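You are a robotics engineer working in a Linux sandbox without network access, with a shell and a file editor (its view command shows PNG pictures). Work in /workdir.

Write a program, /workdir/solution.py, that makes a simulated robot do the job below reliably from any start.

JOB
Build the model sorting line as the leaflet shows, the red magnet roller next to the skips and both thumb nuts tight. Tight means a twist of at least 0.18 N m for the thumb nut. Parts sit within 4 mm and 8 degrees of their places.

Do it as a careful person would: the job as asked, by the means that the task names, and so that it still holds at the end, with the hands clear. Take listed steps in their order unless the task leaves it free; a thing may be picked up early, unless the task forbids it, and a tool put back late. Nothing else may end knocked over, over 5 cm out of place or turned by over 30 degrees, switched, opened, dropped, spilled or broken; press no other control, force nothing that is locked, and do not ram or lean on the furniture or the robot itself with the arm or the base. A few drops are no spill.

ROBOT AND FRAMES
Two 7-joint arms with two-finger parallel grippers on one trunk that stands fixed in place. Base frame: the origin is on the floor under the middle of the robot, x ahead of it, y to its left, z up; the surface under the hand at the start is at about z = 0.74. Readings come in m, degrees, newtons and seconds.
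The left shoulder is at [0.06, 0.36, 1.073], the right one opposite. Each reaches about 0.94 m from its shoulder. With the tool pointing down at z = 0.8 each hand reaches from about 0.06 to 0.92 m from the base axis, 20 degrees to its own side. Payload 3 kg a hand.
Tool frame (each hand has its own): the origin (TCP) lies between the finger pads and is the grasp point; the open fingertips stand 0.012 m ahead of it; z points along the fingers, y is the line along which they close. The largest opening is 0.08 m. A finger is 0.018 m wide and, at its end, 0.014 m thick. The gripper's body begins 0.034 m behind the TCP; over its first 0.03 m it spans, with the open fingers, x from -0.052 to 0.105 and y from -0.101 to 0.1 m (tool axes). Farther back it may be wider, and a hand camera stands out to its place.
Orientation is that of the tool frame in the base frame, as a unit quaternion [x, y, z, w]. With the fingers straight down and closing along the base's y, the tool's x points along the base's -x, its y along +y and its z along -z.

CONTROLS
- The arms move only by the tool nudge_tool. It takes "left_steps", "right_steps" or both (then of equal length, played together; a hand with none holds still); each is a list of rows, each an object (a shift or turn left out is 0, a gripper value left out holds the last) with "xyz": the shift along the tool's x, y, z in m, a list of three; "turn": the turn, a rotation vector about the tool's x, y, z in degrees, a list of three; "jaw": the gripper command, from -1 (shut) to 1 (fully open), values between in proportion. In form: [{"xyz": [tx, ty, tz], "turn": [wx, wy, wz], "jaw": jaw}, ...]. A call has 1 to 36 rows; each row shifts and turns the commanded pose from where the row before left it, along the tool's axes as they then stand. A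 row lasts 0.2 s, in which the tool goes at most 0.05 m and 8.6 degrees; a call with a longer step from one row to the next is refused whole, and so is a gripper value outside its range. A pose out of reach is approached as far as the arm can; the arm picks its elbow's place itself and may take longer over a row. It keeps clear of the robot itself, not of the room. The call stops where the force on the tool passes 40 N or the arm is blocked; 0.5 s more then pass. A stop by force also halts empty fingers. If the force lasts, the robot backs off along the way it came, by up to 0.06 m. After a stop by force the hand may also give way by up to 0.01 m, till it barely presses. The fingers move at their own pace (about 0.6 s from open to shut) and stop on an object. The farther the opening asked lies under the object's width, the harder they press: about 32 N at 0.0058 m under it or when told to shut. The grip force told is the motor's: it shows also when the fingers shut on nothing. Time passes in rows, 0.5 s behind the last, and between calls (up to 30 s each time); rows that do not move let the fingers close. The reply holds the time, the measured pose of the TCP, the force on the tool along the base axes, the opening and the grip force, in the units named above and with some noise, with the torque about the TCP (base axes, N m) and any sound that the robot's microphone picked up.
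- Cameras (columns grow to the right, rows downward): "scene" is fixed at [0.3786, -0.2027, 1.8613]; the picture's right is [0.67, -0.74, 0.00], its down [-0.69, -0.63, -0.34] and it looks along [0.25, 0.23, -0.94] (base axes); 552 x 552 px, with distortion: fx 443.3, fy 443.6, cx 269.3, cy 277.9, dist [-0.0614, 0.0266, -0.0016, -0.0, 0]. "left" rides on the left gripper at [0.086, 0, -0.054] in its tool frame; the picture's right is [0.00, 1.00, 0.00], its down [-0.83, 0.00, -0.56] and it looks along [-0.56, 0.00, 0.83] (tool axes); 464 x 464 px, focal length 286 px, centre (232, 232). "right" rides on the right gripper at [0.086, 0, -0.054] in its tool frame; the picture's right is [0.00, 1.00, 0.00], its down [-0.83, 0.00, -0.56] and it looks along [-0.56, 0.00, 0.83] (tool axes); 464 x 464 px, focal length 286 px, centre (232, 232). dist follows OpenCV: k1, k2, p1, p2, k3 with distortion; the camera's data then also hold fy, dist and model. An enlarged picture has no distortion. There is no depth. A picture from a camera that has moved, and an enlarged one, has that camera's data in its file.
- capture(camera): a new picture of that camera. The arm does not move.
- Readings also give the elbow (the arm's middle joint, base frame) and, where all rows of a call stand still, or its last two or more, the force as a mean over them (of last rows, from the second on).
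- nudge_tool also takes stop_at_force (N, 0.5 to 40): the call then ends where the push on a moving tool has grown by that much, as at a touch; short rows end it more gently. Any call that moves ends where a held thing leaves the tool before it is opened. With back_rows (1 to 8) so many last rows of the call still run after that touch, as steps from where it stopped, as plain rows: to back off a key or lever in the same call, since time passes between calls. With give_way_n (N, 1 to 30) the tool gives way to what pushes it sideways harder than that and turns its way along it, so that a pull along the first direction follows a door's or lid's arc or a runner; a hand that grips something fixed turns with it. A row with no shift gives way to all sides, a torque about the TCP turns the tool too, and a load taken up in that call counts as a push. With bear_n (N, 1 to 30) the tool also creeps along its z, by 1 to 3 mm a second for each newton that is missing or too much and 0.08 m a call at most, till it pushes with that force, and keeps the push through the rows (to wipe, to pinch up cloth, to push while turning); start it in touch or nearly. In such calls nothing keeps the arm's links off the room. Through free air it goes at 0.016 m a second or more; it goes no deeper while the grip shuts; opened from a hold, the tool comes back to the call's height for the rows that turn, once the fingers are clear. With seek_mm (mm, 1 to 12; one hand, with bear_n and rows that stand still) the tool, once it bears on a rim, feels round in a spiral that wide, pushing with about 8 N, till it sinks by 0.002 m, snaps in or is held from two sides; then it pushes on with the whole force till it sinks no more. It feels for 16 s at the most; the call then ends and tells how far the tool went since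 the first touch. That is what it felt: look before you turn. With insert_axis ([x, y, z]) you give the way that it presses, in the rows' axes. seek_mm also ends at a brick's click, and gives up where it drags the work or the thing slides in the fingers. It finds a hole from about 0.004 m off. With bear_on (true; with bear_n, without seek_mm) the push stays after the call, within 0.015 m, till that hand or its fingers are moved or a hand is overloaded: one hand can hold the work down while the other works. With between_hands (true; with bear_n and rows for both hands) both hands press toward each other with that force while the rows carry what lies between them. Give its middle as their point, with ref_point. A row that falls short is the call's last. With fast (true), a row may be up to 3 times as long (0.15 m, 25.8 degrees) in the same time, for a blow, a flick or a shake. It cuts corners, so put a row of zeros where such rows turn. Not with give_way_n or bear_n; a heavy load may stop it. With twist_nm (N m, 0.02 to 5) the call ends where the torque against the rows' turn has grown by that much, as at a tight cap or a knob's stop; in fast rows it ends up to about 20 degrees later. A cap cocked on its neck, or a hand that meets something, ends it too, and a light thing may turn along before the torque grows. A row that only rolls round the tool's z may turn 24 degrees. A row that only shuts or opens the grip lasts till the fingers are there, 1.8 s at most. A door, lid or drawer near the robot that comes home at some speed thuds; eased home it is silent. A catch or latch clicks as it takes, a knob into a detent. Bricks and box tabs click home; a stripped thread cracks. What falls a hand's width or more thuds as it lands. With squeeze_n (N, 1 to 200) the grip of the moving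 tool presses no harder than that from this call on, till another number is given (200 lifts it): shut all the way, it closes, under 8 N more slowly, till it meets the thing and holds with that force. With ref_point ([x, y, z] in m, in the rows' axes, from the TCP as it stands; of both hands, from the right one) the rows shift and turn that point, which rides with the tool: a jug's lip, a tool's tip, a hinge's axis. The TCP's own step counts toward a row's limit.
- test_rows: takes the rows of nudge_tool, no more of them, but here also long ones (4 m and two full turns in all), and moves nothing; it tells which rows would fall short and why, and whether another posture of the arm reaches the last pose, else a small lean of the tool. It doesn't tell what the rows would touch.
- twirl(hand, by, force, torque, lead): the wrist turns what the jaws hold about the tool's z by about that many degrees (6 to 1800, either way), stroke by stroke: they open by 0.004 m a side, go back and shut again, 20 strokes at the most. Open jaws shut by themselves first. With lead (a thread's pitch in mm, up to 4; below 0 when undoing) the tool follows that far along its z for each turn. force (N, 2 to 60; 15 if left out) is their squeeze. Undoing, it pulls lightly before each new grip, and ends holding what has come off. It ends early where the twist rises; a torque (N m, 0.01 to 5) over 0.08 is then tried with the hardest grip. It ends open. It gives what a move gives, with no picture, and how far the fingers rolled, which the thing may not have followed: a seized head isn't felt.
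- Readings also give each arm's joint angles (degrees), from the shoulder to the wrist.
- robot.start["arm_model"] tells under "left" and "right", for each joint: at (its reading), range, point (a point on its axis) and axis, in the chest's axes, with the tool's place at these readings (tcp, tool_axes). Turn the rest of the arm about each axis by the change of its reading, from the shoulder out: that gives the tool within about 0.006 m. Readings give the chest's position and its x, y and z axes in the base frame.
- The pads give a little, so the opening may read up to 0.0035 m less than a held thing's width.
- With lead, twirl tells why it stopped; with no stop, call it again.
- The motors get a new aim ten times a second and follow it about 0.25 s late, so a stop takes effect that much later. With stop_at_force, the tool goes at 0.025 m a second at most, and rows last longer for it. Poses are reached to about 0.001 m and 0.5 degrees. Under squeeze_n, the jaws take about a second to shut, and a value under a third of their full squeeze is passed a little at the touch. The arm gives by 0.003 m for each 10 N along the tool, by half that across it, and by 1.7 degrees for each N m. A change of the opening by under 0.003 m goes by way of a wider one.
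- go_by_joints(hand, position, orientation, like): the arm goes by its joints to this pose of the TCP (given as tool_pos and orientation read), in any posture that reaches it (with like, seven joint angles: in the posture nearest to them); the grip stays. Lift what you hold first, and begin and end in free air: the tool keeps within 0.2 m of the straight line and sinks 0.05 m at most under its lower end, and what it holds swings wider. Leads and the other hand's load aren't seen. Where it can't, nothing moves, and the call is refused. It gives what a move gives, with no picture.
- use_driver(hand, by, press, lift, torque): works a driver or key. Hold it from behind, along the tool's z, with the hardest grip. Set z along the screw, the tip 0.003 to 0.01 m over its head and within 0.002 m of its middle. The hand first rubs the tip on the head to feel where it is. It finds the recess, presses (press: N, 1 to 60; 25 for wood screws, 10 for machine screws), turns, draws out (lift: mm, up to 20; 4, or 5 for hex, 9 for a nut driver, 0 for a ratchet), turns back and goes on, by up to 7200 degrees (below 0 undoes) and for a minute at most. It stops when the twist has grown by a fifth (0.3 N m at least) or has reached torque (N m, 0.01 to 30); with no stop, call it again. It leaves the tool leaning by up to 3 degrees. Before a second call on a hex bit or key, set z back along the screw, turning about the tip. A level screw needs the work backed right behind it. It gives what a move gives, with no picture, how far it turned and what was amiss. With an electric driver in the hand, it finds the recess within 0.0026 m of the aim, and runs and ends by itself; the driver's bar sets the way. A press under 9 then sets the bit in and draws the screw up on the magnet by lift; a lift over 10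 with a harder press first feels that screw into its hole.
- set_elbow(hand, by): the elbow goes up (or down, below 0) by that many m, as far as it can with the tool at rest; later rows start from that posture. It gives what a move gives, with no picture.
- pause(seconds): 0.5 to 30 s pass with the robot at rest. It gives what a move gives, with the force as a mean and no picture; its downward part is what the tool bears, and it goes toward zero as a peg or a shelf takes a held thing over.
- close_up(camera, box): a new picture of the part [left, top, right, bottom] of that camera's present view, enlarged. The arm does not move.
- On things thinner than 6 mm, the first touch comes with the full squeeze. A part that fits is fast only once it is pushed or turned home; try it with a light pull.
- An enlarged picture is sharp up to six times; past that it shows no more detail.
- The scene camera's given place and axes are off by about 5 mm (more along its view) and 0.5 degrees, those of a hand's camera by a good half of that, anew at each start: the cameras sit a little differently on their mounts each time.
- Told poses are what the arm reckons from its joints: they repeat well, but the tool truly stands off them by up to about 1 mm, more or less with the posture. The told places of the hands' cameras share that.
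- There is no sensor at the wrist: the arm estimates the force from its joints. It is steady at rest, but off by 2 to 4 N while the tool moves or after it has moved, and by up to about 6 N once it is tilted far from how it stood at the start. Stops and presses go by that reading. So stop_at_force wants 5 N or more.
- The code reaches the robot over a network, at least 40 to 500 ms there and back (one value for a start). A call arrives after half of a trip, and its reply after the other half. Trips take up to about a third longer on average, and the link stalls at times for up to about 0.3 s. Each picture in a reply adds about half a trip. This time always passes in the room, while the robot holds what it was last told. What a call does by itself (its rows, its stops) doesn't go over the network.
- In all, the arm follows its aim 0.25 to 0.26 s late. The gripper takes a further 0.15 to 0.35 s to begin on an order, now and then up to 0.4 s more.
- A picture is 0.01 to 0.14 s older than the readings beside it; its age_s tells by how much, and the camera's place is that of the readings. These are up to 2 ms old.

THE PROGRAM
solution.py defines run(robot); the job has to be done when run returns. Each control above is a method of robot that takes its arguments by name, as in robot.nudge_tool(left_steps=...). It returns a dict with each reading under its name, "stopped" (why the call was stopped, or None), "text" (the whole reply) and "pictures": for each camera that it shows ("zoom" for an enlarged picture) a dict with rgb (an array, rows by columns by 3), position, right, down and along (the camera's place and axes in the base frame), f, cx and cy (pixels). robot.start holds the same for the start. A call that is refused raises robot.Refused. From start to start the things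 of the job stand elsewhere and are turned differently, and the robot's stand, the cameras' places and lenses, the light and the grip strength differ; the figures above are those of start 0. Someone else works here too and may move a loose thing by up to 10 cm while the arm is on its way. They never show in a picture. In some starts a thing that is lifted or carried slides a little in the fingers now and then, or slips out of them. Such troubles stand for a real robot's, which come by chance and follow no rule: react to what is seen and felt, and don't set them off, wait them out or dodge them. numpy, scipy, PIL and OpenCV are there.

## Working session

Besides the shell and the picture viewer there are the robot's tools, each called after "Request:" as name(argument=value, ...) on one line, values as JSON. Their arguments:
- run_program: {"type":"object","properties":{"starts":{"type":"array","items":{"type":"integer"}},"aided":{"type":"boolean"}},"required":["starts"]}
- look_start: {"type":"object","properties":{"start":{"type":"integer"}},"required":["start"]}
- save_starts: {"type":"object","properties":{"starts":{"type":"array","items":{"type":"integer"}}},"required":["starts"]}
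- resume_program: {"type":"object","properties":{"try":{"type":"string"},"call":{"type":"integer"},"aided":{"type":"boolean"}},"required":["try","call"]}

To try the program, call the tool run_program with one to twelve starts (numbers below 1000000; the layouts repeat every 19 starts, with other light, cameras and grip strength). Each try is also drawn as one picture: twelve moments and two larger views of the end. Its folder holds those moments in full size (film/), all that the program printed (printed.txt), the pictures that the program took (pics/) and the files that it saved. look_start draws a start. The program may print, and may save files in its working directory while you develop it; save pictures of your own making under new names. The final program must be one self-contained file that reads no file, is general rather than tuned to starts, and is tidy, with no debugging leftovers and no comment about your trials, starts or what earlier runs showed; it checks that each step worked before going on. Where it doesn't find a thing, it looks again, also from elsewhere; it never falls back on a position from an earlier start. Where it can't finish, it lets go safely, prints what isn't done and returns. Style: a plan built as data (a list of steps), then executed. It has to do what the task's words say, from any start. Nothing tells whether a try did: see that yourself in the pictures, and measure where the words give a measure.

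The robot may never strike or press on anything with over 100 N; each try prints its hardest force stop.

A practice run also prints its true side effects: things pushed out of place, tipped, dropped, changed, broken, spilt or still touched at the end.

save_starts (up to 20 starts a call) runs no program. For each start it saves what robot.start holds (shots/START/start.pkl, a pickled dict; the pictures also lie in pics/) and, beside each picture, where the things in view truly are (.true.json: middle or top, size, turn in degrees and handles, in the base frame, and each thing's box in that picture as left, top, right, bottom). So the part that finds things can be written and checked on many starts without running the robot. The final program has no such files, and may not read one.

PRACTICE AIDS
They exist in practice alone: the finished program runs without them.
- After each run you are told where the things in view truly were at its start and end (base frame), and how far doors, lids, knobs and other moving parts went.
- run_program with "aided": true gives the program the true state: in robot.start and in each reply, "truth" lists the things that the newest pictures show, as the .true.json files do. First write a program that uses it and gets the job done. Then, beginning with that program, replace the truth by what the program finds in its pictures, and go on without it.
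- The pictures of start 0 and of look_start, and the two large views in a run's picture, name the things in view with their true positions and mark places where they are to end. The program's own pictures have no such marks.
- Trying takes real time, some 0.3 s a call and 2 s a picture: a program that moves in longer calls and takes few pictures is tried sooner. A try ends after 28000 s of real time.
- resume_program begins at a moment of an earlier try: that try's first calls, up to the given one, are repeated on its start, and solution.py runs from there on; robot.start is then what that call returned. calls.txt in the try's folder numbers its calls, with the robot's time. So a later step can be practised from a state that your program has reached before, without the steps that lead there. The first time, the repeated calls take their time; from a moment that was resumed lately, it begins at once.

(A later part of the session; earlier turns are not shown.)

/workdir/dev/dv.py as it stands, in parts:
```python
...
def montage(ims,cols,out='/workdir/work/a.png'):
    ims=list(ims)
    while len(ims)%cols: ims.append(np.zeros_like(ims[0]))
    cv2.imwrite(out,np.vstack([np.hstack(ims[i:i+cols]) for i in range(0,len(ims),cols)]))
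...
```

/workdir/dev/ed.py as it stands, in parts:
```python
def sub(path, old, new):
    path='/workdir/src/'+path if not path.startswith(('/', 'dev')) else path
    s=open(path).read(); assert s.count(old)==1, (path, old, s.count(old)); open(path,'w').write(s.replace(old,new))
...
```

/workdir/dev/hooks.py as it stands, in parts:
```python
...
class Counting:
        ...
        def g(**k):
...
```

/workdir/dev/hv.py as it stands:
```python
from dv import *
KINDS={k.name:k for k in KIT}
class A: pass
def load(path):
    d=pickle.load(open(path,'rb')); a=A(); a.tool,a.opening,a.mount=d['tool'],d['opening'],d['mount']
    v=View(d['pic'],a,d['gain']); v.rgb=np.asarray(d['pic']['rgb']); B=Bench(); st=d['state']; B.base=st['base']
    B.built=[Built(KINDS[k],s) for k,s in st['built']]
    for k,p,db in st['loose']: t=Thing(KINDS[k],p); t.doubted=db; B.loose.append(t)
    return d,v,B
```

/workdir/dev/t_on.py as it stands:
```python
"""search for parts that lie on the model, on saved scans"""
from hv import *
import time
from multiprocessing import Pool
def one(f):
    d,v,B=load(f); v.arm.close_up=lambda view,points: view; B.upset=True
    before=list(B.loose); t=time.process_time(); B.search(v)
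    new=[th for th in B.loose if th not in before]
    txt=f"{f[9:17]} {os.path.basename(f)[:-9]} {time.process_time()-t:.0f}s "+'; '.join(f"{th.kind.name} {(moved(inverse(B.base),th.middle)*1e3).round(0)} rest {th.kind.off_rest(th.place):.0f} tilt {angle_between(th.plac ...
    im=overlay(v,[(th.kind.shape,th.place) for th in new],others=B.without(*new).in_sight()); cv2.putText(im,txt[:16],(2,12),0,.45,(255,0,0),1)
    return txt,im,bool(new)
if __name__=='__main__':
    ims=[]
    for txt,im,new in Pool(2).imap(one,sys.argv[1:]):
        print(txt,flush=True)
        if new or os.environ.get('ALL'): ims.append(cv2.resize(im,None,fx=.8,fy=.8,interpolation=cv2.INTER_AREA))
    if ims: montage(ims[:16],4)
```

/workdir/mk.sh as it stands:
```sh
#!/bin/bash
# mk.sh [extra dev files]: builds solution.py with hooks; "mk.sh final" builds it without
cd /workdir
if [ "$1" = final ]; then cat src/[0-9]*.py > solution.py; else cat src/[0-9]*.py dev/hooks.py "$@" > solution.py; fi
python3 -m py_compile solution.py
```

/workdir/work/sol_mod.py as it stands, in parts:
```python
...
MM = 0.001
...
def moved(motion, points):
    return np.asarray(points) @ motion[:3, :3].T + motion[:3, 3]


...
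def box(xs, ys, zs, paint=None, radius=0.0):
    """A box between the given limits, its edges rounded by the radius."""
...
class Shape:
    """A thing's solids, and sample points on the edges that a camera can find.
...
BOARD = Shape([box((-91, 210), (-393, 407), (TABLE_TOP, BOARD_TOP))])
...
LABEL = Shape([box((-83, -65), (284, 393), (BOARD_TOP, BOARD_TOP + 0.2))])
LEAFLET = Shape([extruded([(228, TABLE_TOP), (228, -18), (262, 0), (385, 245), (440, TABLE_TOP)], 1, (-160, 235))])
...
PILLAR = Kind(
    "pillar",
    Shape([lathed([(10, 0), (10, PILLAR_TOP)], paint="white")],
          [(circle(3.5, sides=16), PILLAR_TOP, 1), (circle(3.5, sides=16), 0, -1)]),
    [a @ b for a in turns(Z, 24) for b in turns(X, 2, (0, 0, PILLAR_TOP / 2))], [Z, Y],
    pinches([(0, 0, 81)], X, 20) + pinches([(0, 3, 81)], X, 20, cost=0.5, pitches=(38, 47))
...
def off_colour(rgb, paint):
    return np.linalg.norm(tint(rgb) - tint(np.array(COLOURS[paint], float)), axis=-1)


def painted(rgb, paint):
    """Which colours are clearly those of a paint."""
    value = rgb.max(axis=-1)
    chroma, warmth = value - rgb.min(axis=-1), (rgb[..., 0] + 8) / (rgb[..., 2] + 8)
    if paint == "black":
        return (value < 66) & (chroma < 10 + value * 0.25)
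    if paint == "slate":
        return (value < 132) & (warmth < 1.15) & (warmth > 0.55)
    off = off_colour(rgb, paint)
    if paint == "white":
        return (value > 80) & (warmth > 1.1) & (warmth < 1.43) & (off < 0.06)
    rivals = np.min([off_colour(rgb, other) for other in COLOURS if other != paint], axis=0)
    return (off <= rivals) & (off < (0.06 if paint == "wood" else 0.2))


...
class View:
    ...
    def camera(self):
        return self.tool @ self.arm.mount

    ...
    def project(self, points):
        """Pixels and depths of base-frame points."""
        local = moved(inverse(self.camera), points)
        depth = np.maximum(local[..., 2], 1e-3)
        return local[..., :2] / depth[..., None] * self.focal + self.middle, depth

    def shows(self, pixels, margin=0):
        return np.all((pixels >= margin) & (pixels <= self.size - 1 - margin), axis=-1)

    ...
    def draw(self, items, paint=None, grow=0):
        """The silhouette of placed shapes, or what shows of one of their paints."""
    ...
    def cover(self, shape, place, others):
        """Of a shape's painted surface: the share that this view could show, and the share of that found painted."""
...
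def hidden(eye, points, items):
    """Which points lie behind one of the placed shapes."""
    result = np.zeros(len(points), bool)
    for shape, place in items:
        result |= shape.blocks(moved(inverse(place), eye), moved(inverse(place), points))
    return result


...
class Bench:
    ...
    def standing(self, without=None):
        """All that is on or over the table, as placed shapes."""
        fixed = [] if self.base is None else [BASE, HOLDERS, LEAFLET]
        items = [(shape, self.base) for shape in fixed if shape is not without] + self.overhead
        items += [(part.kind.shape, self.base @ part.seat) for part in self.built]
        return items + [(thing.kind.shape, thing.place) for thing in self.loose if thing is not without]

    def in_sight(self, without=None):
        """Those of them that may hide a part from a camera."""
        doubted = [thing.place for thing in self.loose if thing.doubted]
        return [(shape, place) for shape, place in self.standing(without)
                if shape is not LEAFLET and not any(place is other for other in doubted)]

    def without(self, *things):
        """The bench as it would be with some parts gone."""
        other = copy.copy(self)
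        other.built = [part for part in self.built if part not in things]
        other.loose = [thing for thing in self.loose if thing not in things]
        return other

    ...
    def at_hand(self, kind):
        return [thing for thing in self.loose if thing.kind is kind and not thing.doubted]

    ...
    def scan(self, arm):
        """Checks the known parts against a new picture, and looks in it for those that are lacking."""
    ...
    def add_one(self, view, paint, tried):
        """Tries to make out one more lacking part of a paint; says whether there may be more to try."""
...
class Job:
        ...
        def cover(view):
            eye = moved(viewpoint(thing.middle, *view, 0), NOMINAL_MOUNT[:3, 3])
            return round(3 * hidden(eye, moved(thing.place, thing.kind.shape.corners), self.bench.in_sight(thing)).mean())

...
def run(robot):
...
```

View /workdir/work/a.png

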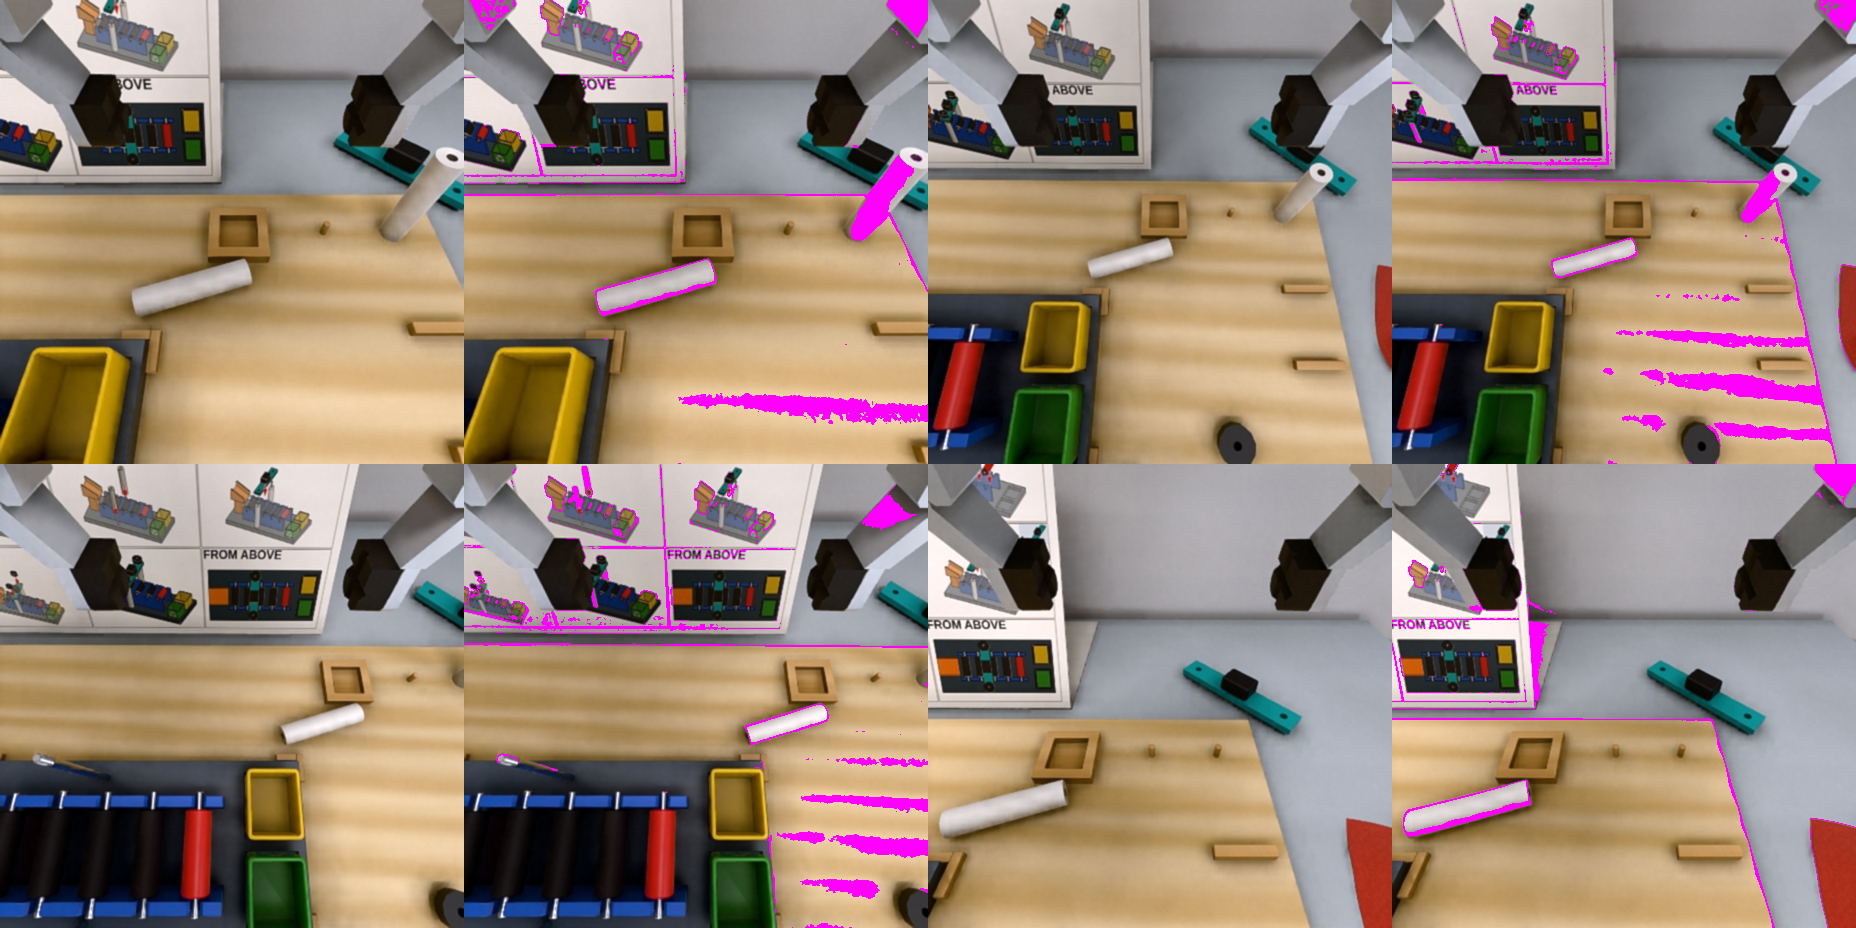

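```bash
cd /workdir && export OMP_NUM_THREADS=1 OPENBLAS_NUM_THREADS=1; cat > dev/t_x.py <<'E'
from hv import *
import glob,collections
from multiprocessing import Pool
def warm(c): return (c[...,0]+8)/(c[...,2]+8)
def one(run):
    T=[];P=[];L=[];W=[]
    for f in sorted(glob.glob(run+'/dbg/*scan.pkl'))[:14]:
        d,v,B=load(f)
        near=Shape([box((-400,215),(-650,650),(-30,-23))])
        busy=v.draw([(BOARD,B.base),(LEAFLET,B.base)]+v.fingers+B.standing(),grow=8)
        t=v.draw([(Shape([box((-200,300),(-650,650),(-30,-23))]),B.base)])&~busy&(off_colour(v.smooth,'white')<.12)
        if t.sum()>2000: c=v.smooth[t]; T.append([*np.percentile(warm(c),[5,50,95]),np.median(c.max(axis=1))])
        w=v.mask('wood')|v.mask('white'); w&=v.draw([(BOARD,B.base)])&~v.draw(v.fingers+B.standing()+[(LABEL,B.base)],grow=8)
        if w.sum()>2000: W.append(np.percentile(warm(v.smooth[w]),[1,50]))
        for th in B.at_hand(PILLAR):
            m=cv2.erode(np.uint8(v.draw([(PILLAR.shape,th.place)])),np.ones((5,5),np.uint8))>0
            m&=~v.draw(v.fingers,grow=3)
            if m.sum()>100: c=v.smooth[m]; (P if abs(th.place[2,2])>.7 else L).append([*np.percentile(warm(c),[10,50,90]),np.median(c.max(axis=1))])
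    f=lambda a:(np.median(a,axis=0).round(2) if len(a) else '-')
    return f"{run[5:]:13s} table {f(T)} max {np.max(np.array(T)[:,1]).round(2) if T else ''} wood {f(W)} up {f(P)} lying {f(L)}"
if __name__=='__main__':
    for t in Pool(2).imap(one,sorted(glob.glob('runs/025_*')+glob.glob('runs/030_*')+glob.glob('runs/031_*'))): print(t,flush=True)
E
python3 dev/t_x.py
```

```text
025_start57   table [  1.01   1.02   1.05 154.09] max 1.04 wood [1.47 1.73] up [  1.1    1.19   1.26 178.5 ] lying -
025_start60   table [  0.99   1.     1.04 155.83] max 1.03 wood [1.23 1.67] up [  1.11   1.22   1.31 171.01] lying -
025_start61   table [  1.01   1.03   1.04 173.13] max 1.05 wood [1.2 1.7] up [  1.17   1.27   1.48 166.23] lying -
025_start62   table [  1.04   1.05   1.06 160.27] max 1.06 wood [1.18 1.69] up - lying -
025_start63   table [  1.02   1.07   1.09 152.97] max 1.08 wood [1.22 1.68] up - lying -
025_start64   table [  1.04   1.05   1.1  163.9 ] max 1.08 wood [1.22 1.69] up [  1.15   1.22   1.31 192.62] lying -
025_start65   table [  1.     1.01   1.1  182.14] max 1.03 wood [1.18 1.64] up [  1.12   1.19   1.3  223.71] lying -
025_start68   table [  1.04   1.05   1.07 173.27] max 1.06 wood [1.22 1.67] up [  1.15   1.24   1.34 160.18] lying -
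025_start75   table [  1.04   1.05   1.15 159.04] max 1.08 wood [1.27 1.66] up [  1.13   1.32   1.49 167.41] lying -
025_start78   table [  1.09   1.1    1.12 166.23] max 1.11 wood [1.27 1.7 ] up - lying -
025_start86   table [  0.99   1.01   1.08 169.34] max 1.02 wood [1.23 1.68] up [  1.12   1.2    1.28 213.4 ] lying -
025_start87   table [  0.96   0.98   1.05 168.14] max 1.0 wood [1.24 1.66] up [  1.08   1.2    1.36 166.54] lying -
030_start114  table [  1.04   1.05   1.08 163.74] max 1.06 wood [1.22 1.7 ] up [  1.14   1.38   1.49 142.45] lying -
030_start115  table [  1.05   1.06   1.07 155.62] max 1.06 wood [1.21 1.68] up [  1.31   1.38   1.51 165.72] lying -
030_start116  table [  1.02   1.03   1.05 173.73] max 1.05 wood [1.28 1.69] up [  1.16   1.24   1.61 169.83] lying -
030_start117  table [  1.02   1.03   1.04 167.24] max 1.06 wood [1.18 1.69] up [  1.18   1.24   1.32 180.69] lying [  1.13   1.15   1.23 248.19]
030_start118  table [  1.01   1.03   1.04 169.81] max 1.07 wood [1.21 1.68] up [  1.13   1.25   1.55 164.16] lying -
030_start119  table [  1.04   1.05   1.07 155.93] max 1.06 wood [1.2 1.7] up [  1.29   1.37   1.46 159.58] lying -
030_start120  table [  1.03   1.04   1.08 167.76] max 1.06 wood [1.26 1.69] up - lying -
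030_start121  table [  1.05   1.07   1.09 168.58] max 1.08 wood [1.23 1.68] up [  1.25   1.38   1.51 184.61] lying -
030_start122  table [  1.03   1.04   1.13 169.79] max 1.06 wood [1.22 1.7 ] up [  1.14   1.2    1.35 183.44] lying -
030_start123  table [  1.03   1.04   1.09 165.47] max 1.08 wood [1.17 1.69] up [  1.13   1.25   1.43 173.25] lying -
030_start124  table [  0.98   1.     1.08 177.49] max 1.03 wood [1.4  1.69] up [  1.1    1.22   1.32 191.94] lying -
030_start125  table [  1.04   1.05   1.09 164.95] max 1.09 wood [1.23 1.71] up [  1.14   1.23   1.33 174.85] lying -
031_start115  table [  1.05   1.06   1.07 153.8 ] max 1.06 wood [1.35 1.7 ] up [  1.16   1.31   1.38 169.48] lying -
031_start119  table [  1.04   1.06   1.07 165.22] max 1.07 wood [1.17 1.7 ] up - lying -
031_start120  table [  1.03   1.05   1.1  179.82] max 1.07 wood [1.32 1.71] up [  1.28   1.36   1.47 177.93] lying -
031_start122  table [  1.03   1.05   1.11 171.27] max 1.17 wood [1.24 1.7 ] up [  1.18   1.27   1.39 180.24] lying -
031_start124  table [  0.99   1.01   1.05 182.1 ] max 1.04 wood [1.21 1.71] up [  1.11   1.19   1.27 194.79] lying -
031_start126  table [  1.05   1.06   1.08 160.1 ] max 1.07 wood [1.2  1.67] up [  1.19   1.22   1.3  178.7 ] lying -
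031_start127  table [  1.01   1.02   1.09 168.82] max 1.07 wood [1.26 1.66] up [  1.11   1.17   1.27 212.66] lying -
031_start128  table [  0.99   1.02   1.05 163.41] max 1.04 wood [1.37 1.7 ] up [  1.13   1.31   1.46 154.25] lying -
031_start129  table [  0.99   1.01   1.04 143.33] max 1.02 wood [1.37 1.71] up [  1.12   1.21   1.46 191.17] lying -
031_start130  table [  1.05   1.05   1.08 164.11] max 1.07 wood [1.21 1.67] up [  1.24   1.3    1.41 158.05] lying -
031_start131  table [  0.92   0.93   1.07 169.12] max 0.99 wood [1.28 1.59] up [  1.02   1.17   1.32 174.98] lying -
031_start132  table [  1.04   1.05   1.06 164.6 ] max 1.05 wood [1.19 1.69] up [  1.22   1.24   1.27 150.79] lying -
```

```bash
cd /workdir && export OMP_NUM_THREADS=1 OPENBLAS_NUM_THREADS=1; cat dev/ed.py dev/dv.py | head -40; cat > dev/t_white.py <<'E'
"""pillar search on saved scans, with the known pillars taken out"""
from hv import *
import glob,time
from multiprocessing import Pool
def one(f):
    d,v,B=load(f); n=[0]
    def cu(view,points): n[0]+=1; return view
    v.arm.close_up=cu
    nxt=sorted(glob.glob(os.path.dirname(f)+'/*.pkl')); nxt=[g for g in nxt if g>f][:1]
    if not nxt: return None
    _,_,B2=load(nxt[0]); true=[t for t in B2.at_hand(PILLAR) if v.cover(PILLAR.shape,t.place,B2.in_sight(t))[0]>.8]
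    if not true: return None
    B2=B2.without(*[t for t in B2.loose if t.kind is PILLAR]); tried=[]
    while B2.add_one(v,'white',tried): pass
    got=B2.at_hand(PILLAR); hit=sum(any(np.linalg.norm(g.middle-t.middle)<.008 for g in got) for t in true)
    return f,len(true),hit,len(tried)
if __name__=='__main__':
    fs=[f for r in sorted(glob.glob('runs/025_*')+glob.glob('runs/030_*')+glob.glob('runs/031_*')) for f in sorted(glob.glob(r+'/dbg/*scan.pkl'))[:12]]
    R=[r for r in Pool(2).imap(one,fs) if r]
    print(len(R),np.sum([r[1:] for r in R],axis=0)); print([(r[0][5:],*r[1:]) for r in R if r[1]>r[2]])
E
time python3 dev/t_white.py
python3 - <<'E'
import sys; sys.path.insert(0,'dev'); from ed import *
sub(V,'''        return (value > 80) & (warmth > 1.1) & (warmth < 1.43) & (off < 0.06)
''','''        table = np.percentile(np.r_[1, warmth[(value > 80) & (off < 0.1)]], 25)
        return (value > 80) & (warmth > np.clip(table + 0.06, 0.97, 1.15)) & (warmth < 1.43) & (off < 0.06)
''')
E
./mk.sh; time python3 dev/t_white.py;  python3 dev/t_on.py runs/031_start131/dbg/{093_311,098_317,101_327,104_331,106_352,114_413}_scan.pkl
```

```text
def sub(path, old, new):
    path='/workdir/src/'+path if not path.startswith(('/', 'dev')) else path
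    s=open(path).read(); assert s.count(old)==1, (path, old, s.count(old)); open(path,'w').write(s.replace(old,new))
G,SH,V,A,B,P,J='10_geometry.py 20_shapes.py 30_vision.py 40_arm.py 50_bench.py 60_planner.py 70_job.py'.split()
"""offline helpers"""
import glob,pickle,sys,os
import numpy as np,cv2
np.set_printoptions(precision=3,suppress=True,linewidth=200)
_src=''.join(open(f).read() for f in sorted(glob.glob('/workdir/src/[0-9]*.py')))
open('/workdir/work/sol_mod.py','w').write(_src)
sys.path.insert(0,'/workdir/work')
from sol_mod import *
import sol_mod as S
_a=np.radians(34.22)
NOM=pose((0.086,0,-0.0537),np.array([[0,1,0],[-np.cos(_a),0,-np.sin(_a)],[-np.sin(_a),0,np.cos(_a)]]).T)
class FakeArm:
    def __init__(s): s.mount=NOM.copy(); s.tool=np.eye(4); s.opening=0.08
def told(p): return pose(p['position'],np.array([unit(p['right']),unit(p['down']),unit(p['along'])]).T)
def loadview(path,arm,h='right'):
    p=pickle.load(open(path+'.pkl','rb')); r=p.get('reply',{})
    if h+'_tool_pos' in r:
        arm.tool=pose(r[h+'_tool_pos'],Rotation.from_quat(r[h+'_orientation']).as_matrix()); arm.opening=r[h+'_opening']
    else: arm.tool=told(p)@inverse(NOM)
    return mkview(p,arm)
def mkview(p,arm,gain=1):
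    v=View(p,arm,gain); v.rgb=np.asarray(p['rgb']); v.opening=arm.opening; return v
def overlay(view,items,scale=1,reach=0.7,others=()):
    im=cv2.resize(view.rgb[:,:,::-1],None,fx=scale,fy=scale,interpolation=cv2.INTER_CUBIC)
    for shape,place in items:
        e=Edges(shape,place,view,others)
        if not len(e.points): continue
        e.search(place,reach*MM); m=e.misses(place)
        px=view.project(moved(place,e.points))[0]
        for (u,v),t,mm,ps in zip(px,e.trust,m,e.pixel_size):
            c=(0,255,0) if t>0.3 and abs(mm)<ps+0.25*MM else ((0,0,255) if t<=0.3 else (255,0,255))
            cv2.circle(im,(int(round(((u+.5)*scale-.5)*4)),int(round(((v+.5)*scale-.5)*4))),4,c,-1,shift=2)
    return im[::-1,::-1].copy()
def montage(ims,cols,out='/workdir/work/a.png'):
    ims=list(ims)
    while len(ims)%cols: ims.append(np.zeros_like(ims[0]))
114 [175 141 264]
[('025_start57/dbg/019_35_scan.pkl', 2, 1, 2), ('025_start61/dbg/024_42_scan.pkl', 1, 0, 1), ('025_start68/dbg/022_41_scan.pkl', 2, 1, 2), ('025_start75/dbg/021_38_scan.pkl', 2, 1, 3), ('025_start75/dbg/023_41_scan.pkl', 1, 0, 5), ('025_start78/dbg/080_253_scan.pkl', 1, 0, 5), ('025_start86/dbg/078_254_scan.pkl', 1, 0, 2), ('030_start114/dbg/022_40_scan.pkl', 1, 0, 2), ('030_start115/dbg/024_44_scan.pkl', 1, 0, 4), ('030_start116/dbg/020_36_scan.pkl', 2, 1, 2), ('030_start117/dbg/020_36_scan.pkl', 2, 1, 2), ('030_start117/dbg/080_244_scan.pkl', 1, 0, 3), ('030_start117/dbg/096_312_scan.pkl', 1, 0, 3), ('030_start118/dbg/025_43_scan.pkl', 1, 0, 1), ('030_start118/dbg/060_157_scan.pkl', 1, 0, 3), ('030_start118/dbg/062_160_scan.pkl', 2, 0, 2), ('030_start120/dbg/021_37_scan.pkl', 2, 1, 2), ('030_start121/dbg/023_41_scan.pkl', 1, 0, 1), ('030_start124/dbg/025_45_scan.pkl', 2, 1, 3), ('030_start124/dbg/092_267_scan.pkl',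 1, 0, 2), ('030_start125/dbg/022_41_scan.pkl', 2, 1, 2), ('031_start115/dbg/023_43_scan.pkl', 1, 0, 2), ('031_start115/dbg/089_292_scan.pkl', 1, 0, 5), ('031_start120/dbg/021_37_scan.pkl', 2, 1, 2), ('031_start120/dbg/039_90_scan.pkl', 1, 0, 4), ('031_start120/dbg/079_240_scan.pkl', 1, 0, 3), ('031_start122/dbg/087_290_scan.pkl', 1, 0, 3), ('031_start124/dbg/100_324_scan.pkl', 1, 0, 2), ('031_start124/dbg/117_388_scan.pkl', 1, 0, 1), ('031_start126/dbg/080_241_scan.pkl', 1, 0, 3), ('031_start127/dbg/022_38_scan.pkl', 1, 0, 2), ('031_start128/dbg/024_42_scan.pkl', 1, 0, 1), ('031_start128/dbg/082_258_scan.pkl', 1, 0, 3)]
114 [175 138 261]
[('025_start57/dbg/023_41_scan.pkl', 1, 0, 1), ('025_start61/dbg/024_42_scan.pkl', 1, 0, 1), ('025_start64/dbg/019_35_scan.pkl', 2, 1, 2), ('025_start68/dbg/022_41_scan.pkl', 2, 1, 2), ('025_start75/dbg/021_38_scan.pkl', 2, 1, 3), ('025_start75/dbg/023_41_scan.pkl', 1, 0, 1), ('025_start78/dbg/025_43_scan.pkl', 1, 0, 2), ('025_start86/dbg/023_44_scan.pkl', 2, 1, 5), ('025_start86/dbg/078_254_scan.pkl', 1, 0, 2), ('030_start114/dbg/022_40_scan.pkl', 1, 0, 3), ('030_start115/dbg/024_44_scan.pkl', 1, 0, 1), ('030_start117/dbg/080_244_scan.pkl', 1, 0, 3), ('030_start117/dbg/096_312_scan.pkl', 1, 0, 3), ('030_start118/dbg/025_43_scan.pkl', 1, 0, 3), ('030_start118/dbg/058_152_scan.pkl', 2, 1, 4), ('030_start118/dbg/060_157_scan.pkl', 1, 0, 1), ('030_start118/dbg/062_160_scan.pkl', 2, 0, 2), ('030_start121/dbg/023_41_scan.pkl', 1, 0, 1), ('030_start124/dbg/025_45_scan.pkl', 2, 0, 5), ('030_start124/dbg/092_267_scan.pkl', 1, 0, 3), ('030_start125/dbg/022_41_scan.pkl', 2, 1, 2), ('031_start115/dbg/023_43_scan.pkl', 1, 0, 1), ('031_start115/dbg/089_292_scan.pkl', 1, 0, 5), ('031_start120/dbg/039_90_scan.pkl', 1, 0, 4), ('031_start120/dbg/079_240_scan.pkl',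 1, 0, 3), ('031_start122/dbg/087_290_scan.pkl', 1, 0, 3), ('031_start124/dbg/025_45_scan.pkl', 2, 1, 4), ('031_start124/dbg/100_324_scan.pkl', 1, 0, 3), ('031_start124/dbg/117_388_scan.pkl', 1, 0, 1), ('031_start126/dbg/019_37_scan.pkl', 2, 1, 3), ('031_start126/dbg/080_241_scan.pkl', 1, 0, 2), ('031_start128/dbg/020_36_scan.pkl', 2, 1, 2), ('031_start128/dbg/024_42_scan.pkl', 1, 0, 2), ('031_start128/dbg/082_258_scan.pkl', 1, 0, 1), ('031_start131/dbg/098_317_scan.pkl', 1, 0, 5)]
start131 093_311 0s pillar [ 256. -196.   25.] rest 15 tilt 15
start131 098_317 1s pillar [ 110. -182.   -4.] rest 1 tilt 91
start131 101_327 0s pillar [ 107. -188.    6.] rest 7 tilt 83
start131 104_331 1s 
start131 106_352 0s pillar [ 109. -184.    1.] rest 6 tilt 84
start131 114_413 1s 
real	0m32.549s
user	0m50.131s
sys	0m1.346s

real	0m30.946s
user	0m48.114s
sys	0m1.152s
```

```bash
cd /workdir && export OMP_NUM_THREADS=1 OPENBLAS_NUM_THREADS=1; cat > dev/t_x.py <<'E'
from hv import *
ims=[]
for f in sys.argv[1:]:
    d,v,B=load(f)
    m=v.mask('white'); im=np.clip(v.smooth[:,:,::-1],0,255).astype(np.uint8).copy(); im2=im.copy(); im2[m]=(255,0,255)
    k=v.draw([(LEAFLET,B.base)],grow=3); im2[k]//=2
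    rgb=v.smooth; value=rgb.max(-1); w=(rgb[...,0]+8)/(rgb[...,2]+8); off=off_colour(rgb,'white')
    cv2.putText(im2,'',(2,12),0,.45,(255,0,0),1); print(f, np.percentile(w[(value>80)&(off<.1)],[10,25,50]))
    ims+= [cv2.resize(im2[::-1,::-1],None,fx=.75,fy=.75)]
montage(ims,4)
E
python3 dev/t_x.py runs/031_start131/dbg/{093_311,098_317,104_331,114_413}_scan.pkl runs/{025_start57/dbg/023_41,025_start64/dbg/019_35,025_start78/dbg/025_43,031_start126/dbg/019_37,031_start128/dbg/020_36,030_start124/dbg/025_45,031_start115/dbg/089_292,031_start124/dbg/117_388}_scan.pkl
```

```text
runs/031_start131/dbg/093_311_scan.pkl [0.939 1.007 1.436]
runs/031_start131/dbg/098_317_scan.pkl [0.927 0.971 1.194]
runs/031_start131/dbg/104_331_scan.pkl [0.938 1.051 1.408]
runs/031_start131/dbg/114_413_scan.pkl [0.923 0.944 1.019]
runs/025_start57/dbg/023_41_scan.pkl [0.856 0.92  1.124]
runs/025_start64/dbg/019_35_scan.pkl [1.04  1.052 1.062]
runs/025_start78/dbg/025_43_scan.pkl [0.954 1.061 1.217]
runs/031_start126/dbg/019_37_scan.pkl [1.042 1.055 1.069]
runs/031_start128/dbg/020_36_scan.pkl [0.974 1.004 1.032]
runs/030_start124/dbg/025_45_scan.pkl [0.98  0.986 0.995]
runs/031_start115/dbg/089_292_scan.pkl [1.042 1.051 1.061]
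runs/031_start124/dbg/117_388_scan.pkl [0.986 0.993 1.004]
```

View /workdir/work/a.png

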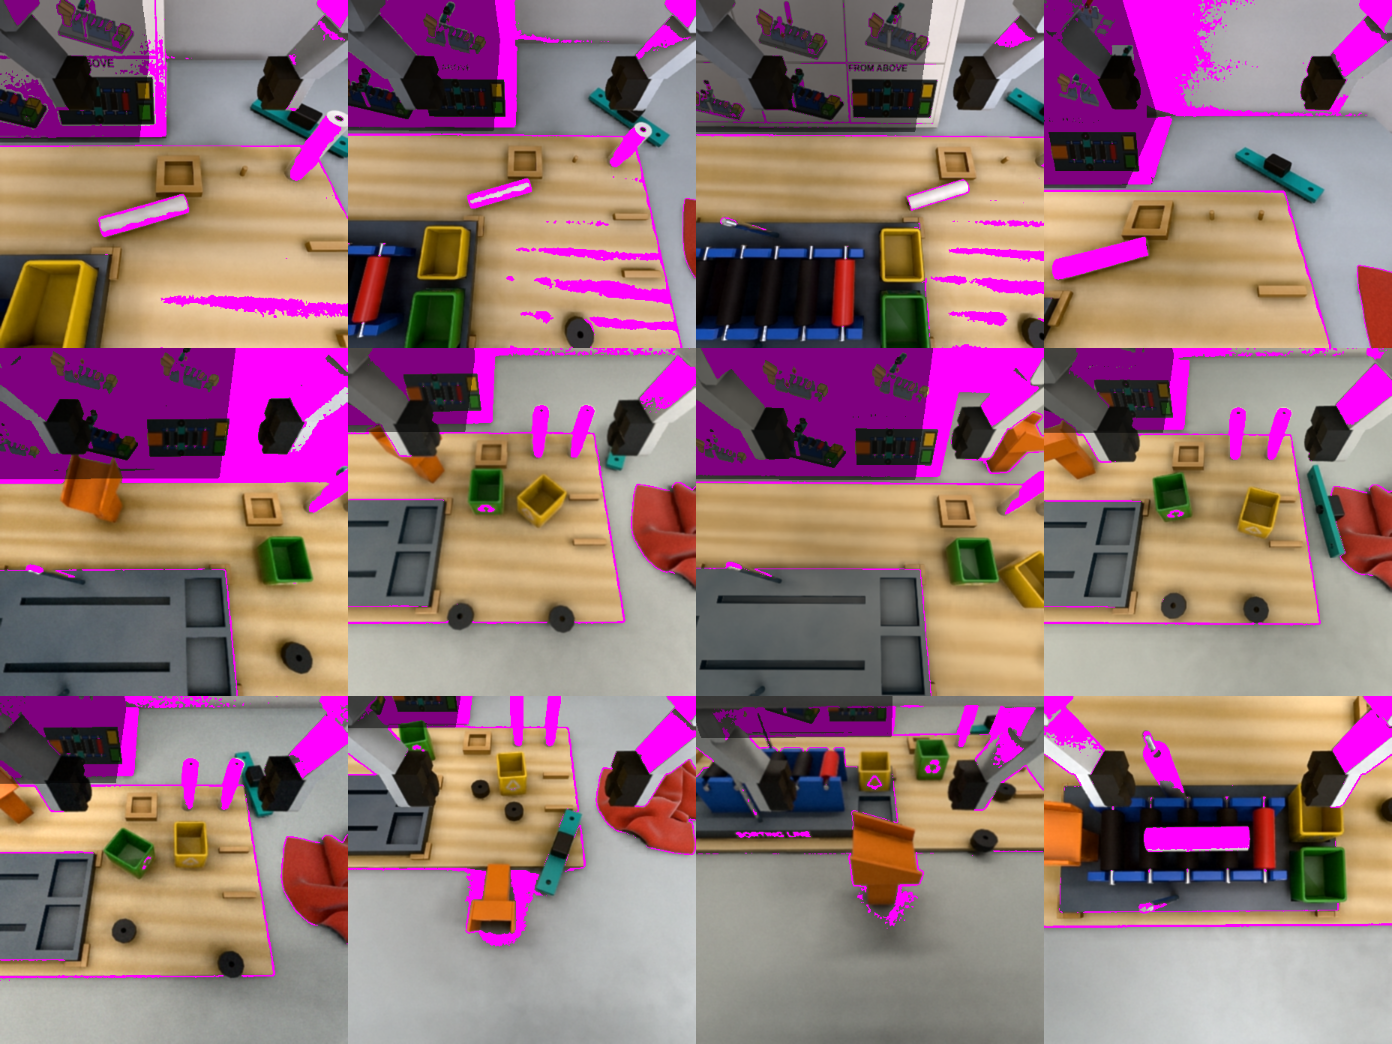

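```bash
cd /workdir && export OMP_NUM_THREADS=1 OPENBLAS_NUM_THREADS=1; python3 - <<'E'
import sys; sys.path.insert(0,'dev'); from ed import *
sub(V,'''        table = np.percentile(np.r_[1, warmth[(value > 80) & (off < 0.1)]], 25)
        return (value > 80) & (warmth > np.clip(table + 0.06, 0.97, 1.15)) & (warmth < 1.43) & (off < 0.06)
''','''        stands_out = cv2.morphologyEx(rgb[..., 2], cv2.MORPH_TOPHAT, np.ones((45, 45), np.uint8)) > 28
        return (value > 80) & (warmth > np.where(stands_out & (value > 160), 0.99, 1.1)) & (warmth < 1.43) & (off < 0.06)
''')
E
./mk.sh; python3 dev/t_white.py;  python3 dev/t_on.py runs/031_start131/dbg/{093_311,098_317,101_327,104_331,106_352,114_413}_scan.pkl;  python3 dev/t_x.py runs/031_start131/dbg/{093_311,098_317,104_331,114_413}_scan.pkl runs/{025_start57/dbg/023_41,025_start64/dbg/019_35,025_start78/dbg/025_43,031_start126/dbg/019_37,031_start128/dbg/020_36,030_start124/dbg/025_45,031_start115/dbg/089_292,031_start124/dbg/117_388}_scan.pkl >/dev/null
```

```text
114 [175 123 354]
[('025_start57/dbg/019_35_scan.pkl', 2, 1, 3), ('025_start61/dbg/024_42_scan.pkl', 1, 0, 2), ('025_start64/dbg/085_274_scan.pkl', 1, 0, 0), ('025_start65/dbg/025_41_scan.pkl', 1, 0, 0), ('025_start68/dbg/022_41_scan.pkl', 2, 1, 3), ('025_start75/dbg/021_38_scan.pkl', 2, 1, 3), ('025_start75/dbg/023_41_scan.pkl', 1, 0, 4), ('025_start78/dbg/025_43_scan.pkl', 1, 0, 4), ('025_start78/dbg/080_253_scan.pkl', 1, 0, 5), ('025_start86/dbg/021_37_scan.pkl', 2, 1, 6), ('025_start86/dbg/023_44_scan.pkl', 2, 0, 4), ('025_start86/dbg/078_254_scan.pkl', 1, 0, 4), ('030_start114/dbg/022_40_scan.pkl', 1, 0, 2), ('030_start115/dbg/024_44_scan.pkl', 1, 0, 4), ('030_start115/dbg/026_49_scan.pkl', 1, 0, 2), ('030_start116/dbg/020_36_scan.pkl', 2, 1, 3), ('030_start117/dbg/020_36_scan.pkl',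 2, 1, 4), ('030_start117/dbg/080_244_scan.pkl', 1, 0, 5), ('030_start117/dbg/096_312_scan.pkl', 1, 0, 4), ('030_start118/dbg/025_43_scan.pkl', 1, 0, 3), ('030_start118/dbg/058_152_scan.pkl', 2, 1, 3), ('030_start118/dbg/060_157_scan.pkl', 1, 0, 5), ('030_start118/dbg/062_160_scan.pkl', 2, 0, 4), ('030_start120/dbg/021_37_scan.pkl', 2, 1, 3), ('030_start121/dbg/023_41_scan.pkl', 1, 0, 1), ('030_start122/dbg/019_35_scan.pkl', 1, 0, 2), ('030_start123/dbg/085_266_scan.pkl', 2, 1, 3), ('030_start124/dbg/021_37_scan.pkl', 2, 1, 4), ('030_start124/dbg/025_45_scan.pkl', 2, 1, 4), ('030_start124/dbg/092_267_scan.pkl', 1, 0, 2), ('030_start125/dbg/022_41_scan.pkl', 2, 1, 4), ('031_start115/dbg/019_37_scan.pkl', 2, 1, 6), ('031_start115/dbg/021_40_scan.pkl', 2, 1, 3), ('031_start115/dbg/023_43_scan.pkl', 1, 0, 2), ('031_start115/dbg/089_292_scan.pkl', 1, 0, 7), ('031_start120/dbg/021_37_scan.pkl', 2, 1, 3), ('031_start120/dbg/039_90_scan.pkl', 1, 0, 7), ('031_start120/dbg/079_240_scan.pkl', 1, 0, 4), ('031_start122/dbg/019_35_scan.pkl', 1, 0, 3), ('031_start122/dbg/087_290_scan.pkl', 1, 0, 3), ('031_start124/dbg/100_324_scan.pkl', 1, 0, 4), ('031_start124/dbg/117_388_scan.pkl', 1, 0, 1), ('031_start126/dbg/080_241_scan.pkl', 1, 0, 4), ('031_start127/dbg/022_38_scan.pkl', 1, 0, 3), ('031_start128/dbg/024_42_scan.pkl', 1, 0, 1), ('031_start128/dbg/082_258_scan.pkl', 1, 0, 3), ('031_start129/dbg/089_267_scan.pkl', 2, 1, 4), ('031_start130/dbg/019_37_scan.pkl', 2, 1, 4), ('031_start132/dbg/020_38_scan.pkl', 2, 0, 1)]
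start131 093_311 0s pillar [ 111. -182.   -5.] rest 0 tilt 90
start131 098_317 1s pillar [ 110. -182.   -4.] rest 1 tilt 89
start131 101_327 0s pillar [ 107. -188.    6.] rest 7 tilt 97
start131 104_331 0s pillar [ 112. -184.   -0.] rest 7 tilt 83
start131 106_352 0s pillar [ 109. -184.   -0.] rest 5 tilt 95
start131 114_413 0s pillar [ 274. -186.   -9.] rest 6 tilt 84
```

View /workdir/work/a.png

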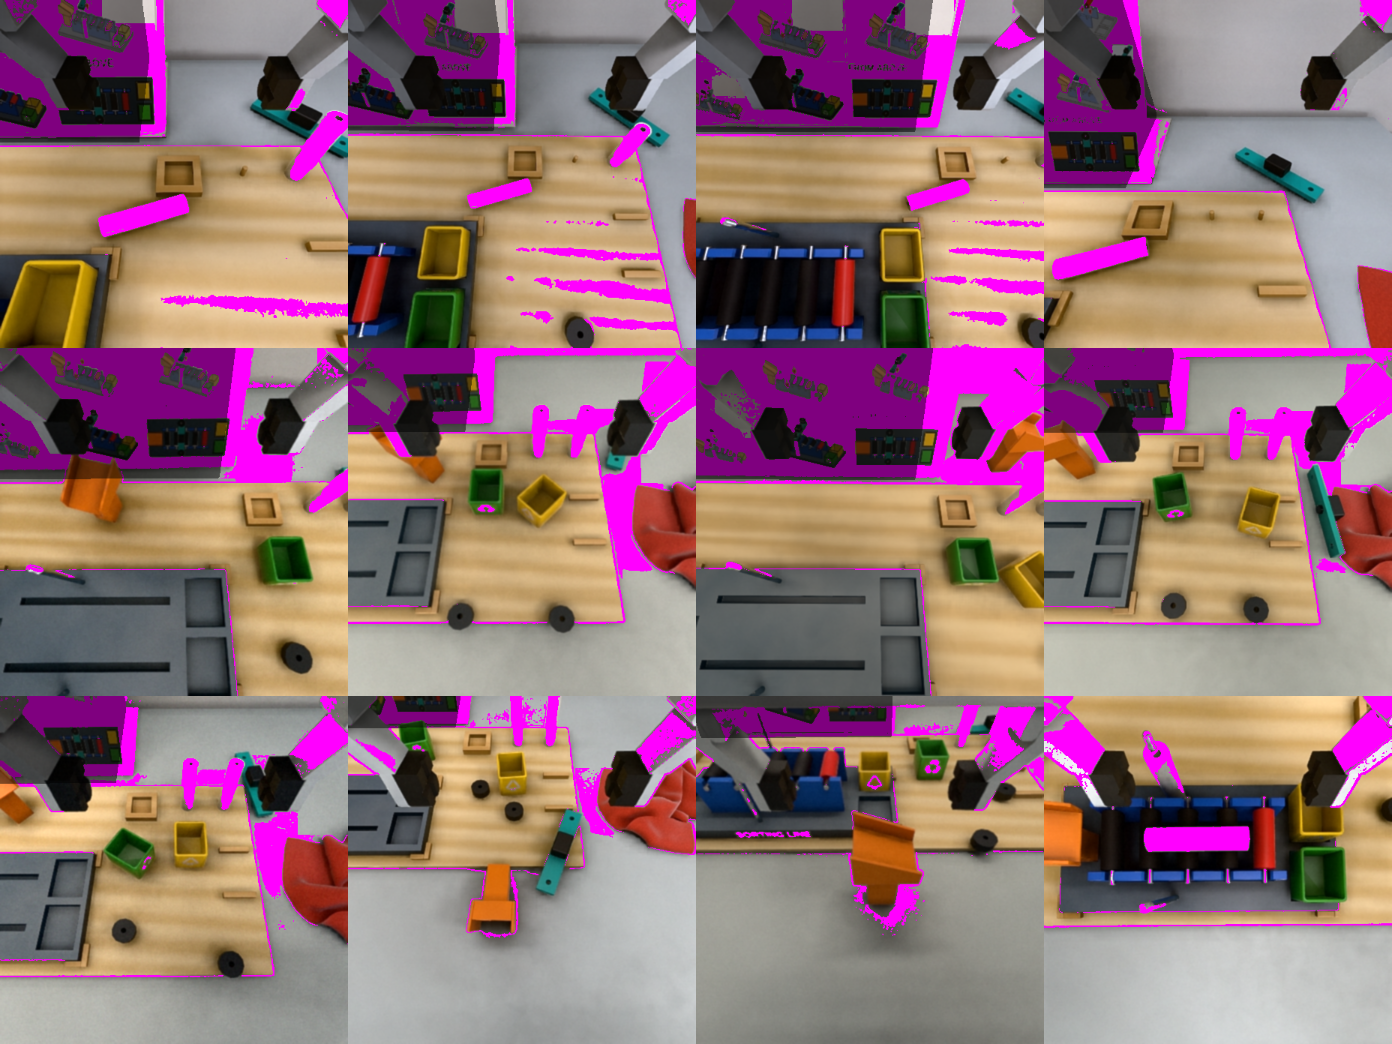

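```bash
cd /workdir && export OMP_NUM_THREADS=1 OPENBLAS_NUM_THREADS=1; cat > dev/t_x.py <<'E'
from hv import *
ims=[]
def ortho(v,B,x0,x1,y0,y1,z,s=2):
    ys,xs=np.meshgrid(np.arange(y1,y0,-1/s),np.arange(x1,x0,-1/s))
    p=moved(B.base,np.stack([xs,ys,np.full_like(xs,z)],-1)*MM); px=v.project(p)[0].astype(np.float32)
    im=cv2.remap(np.clip(v.smooth[:,:,::-1],0,255).astype(np.uint8),px,None,cv2.INTER_LINEAR)
    for y in range(int(y0/20)*20,y1,20): cv2.line(im,(int((y1-y)*s),im.shape[0]-8),(int((y1-y)*s),im.shape[0]),(0,0,255),1); cv2.putText(im,str(y),(int((y1-y)*s)-14,im.shape[0]-10),0,.3,(255,0,0),1)
    for x in range(int(x0/20)*20,x1,20): cv2.putText(im,'-'+str(x),(0,int((x1-x)*s)+3),0,.3,(255,0,0),1)
    return im
runs=sorted(glob.glob('runs/025_*')+glob.glob('runs/031_*'))
for r in runs:
    for f in sorted(glob.glob(r+'/dbg/*scan.pkl')):
        d,v,B=load(f); p=moved(B.base,np.array([[230,-170,-23],[300,-220,-23],[230,-130,-23]])*MM); 
        if v.shows(v.project(p)[0],5).all() and not hidden(v.camera[:3,3],p,v.fingers).any():
            im=ortho(v,B,200,340,-260,-100,-23); cv2.putText(im,r[9:],(60,12),0,.45,(255,0,0),1); ims.append(im); break
montage(ims[:20],5)
E
python3 dev/t_x.py
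```

```text
(no output)
```

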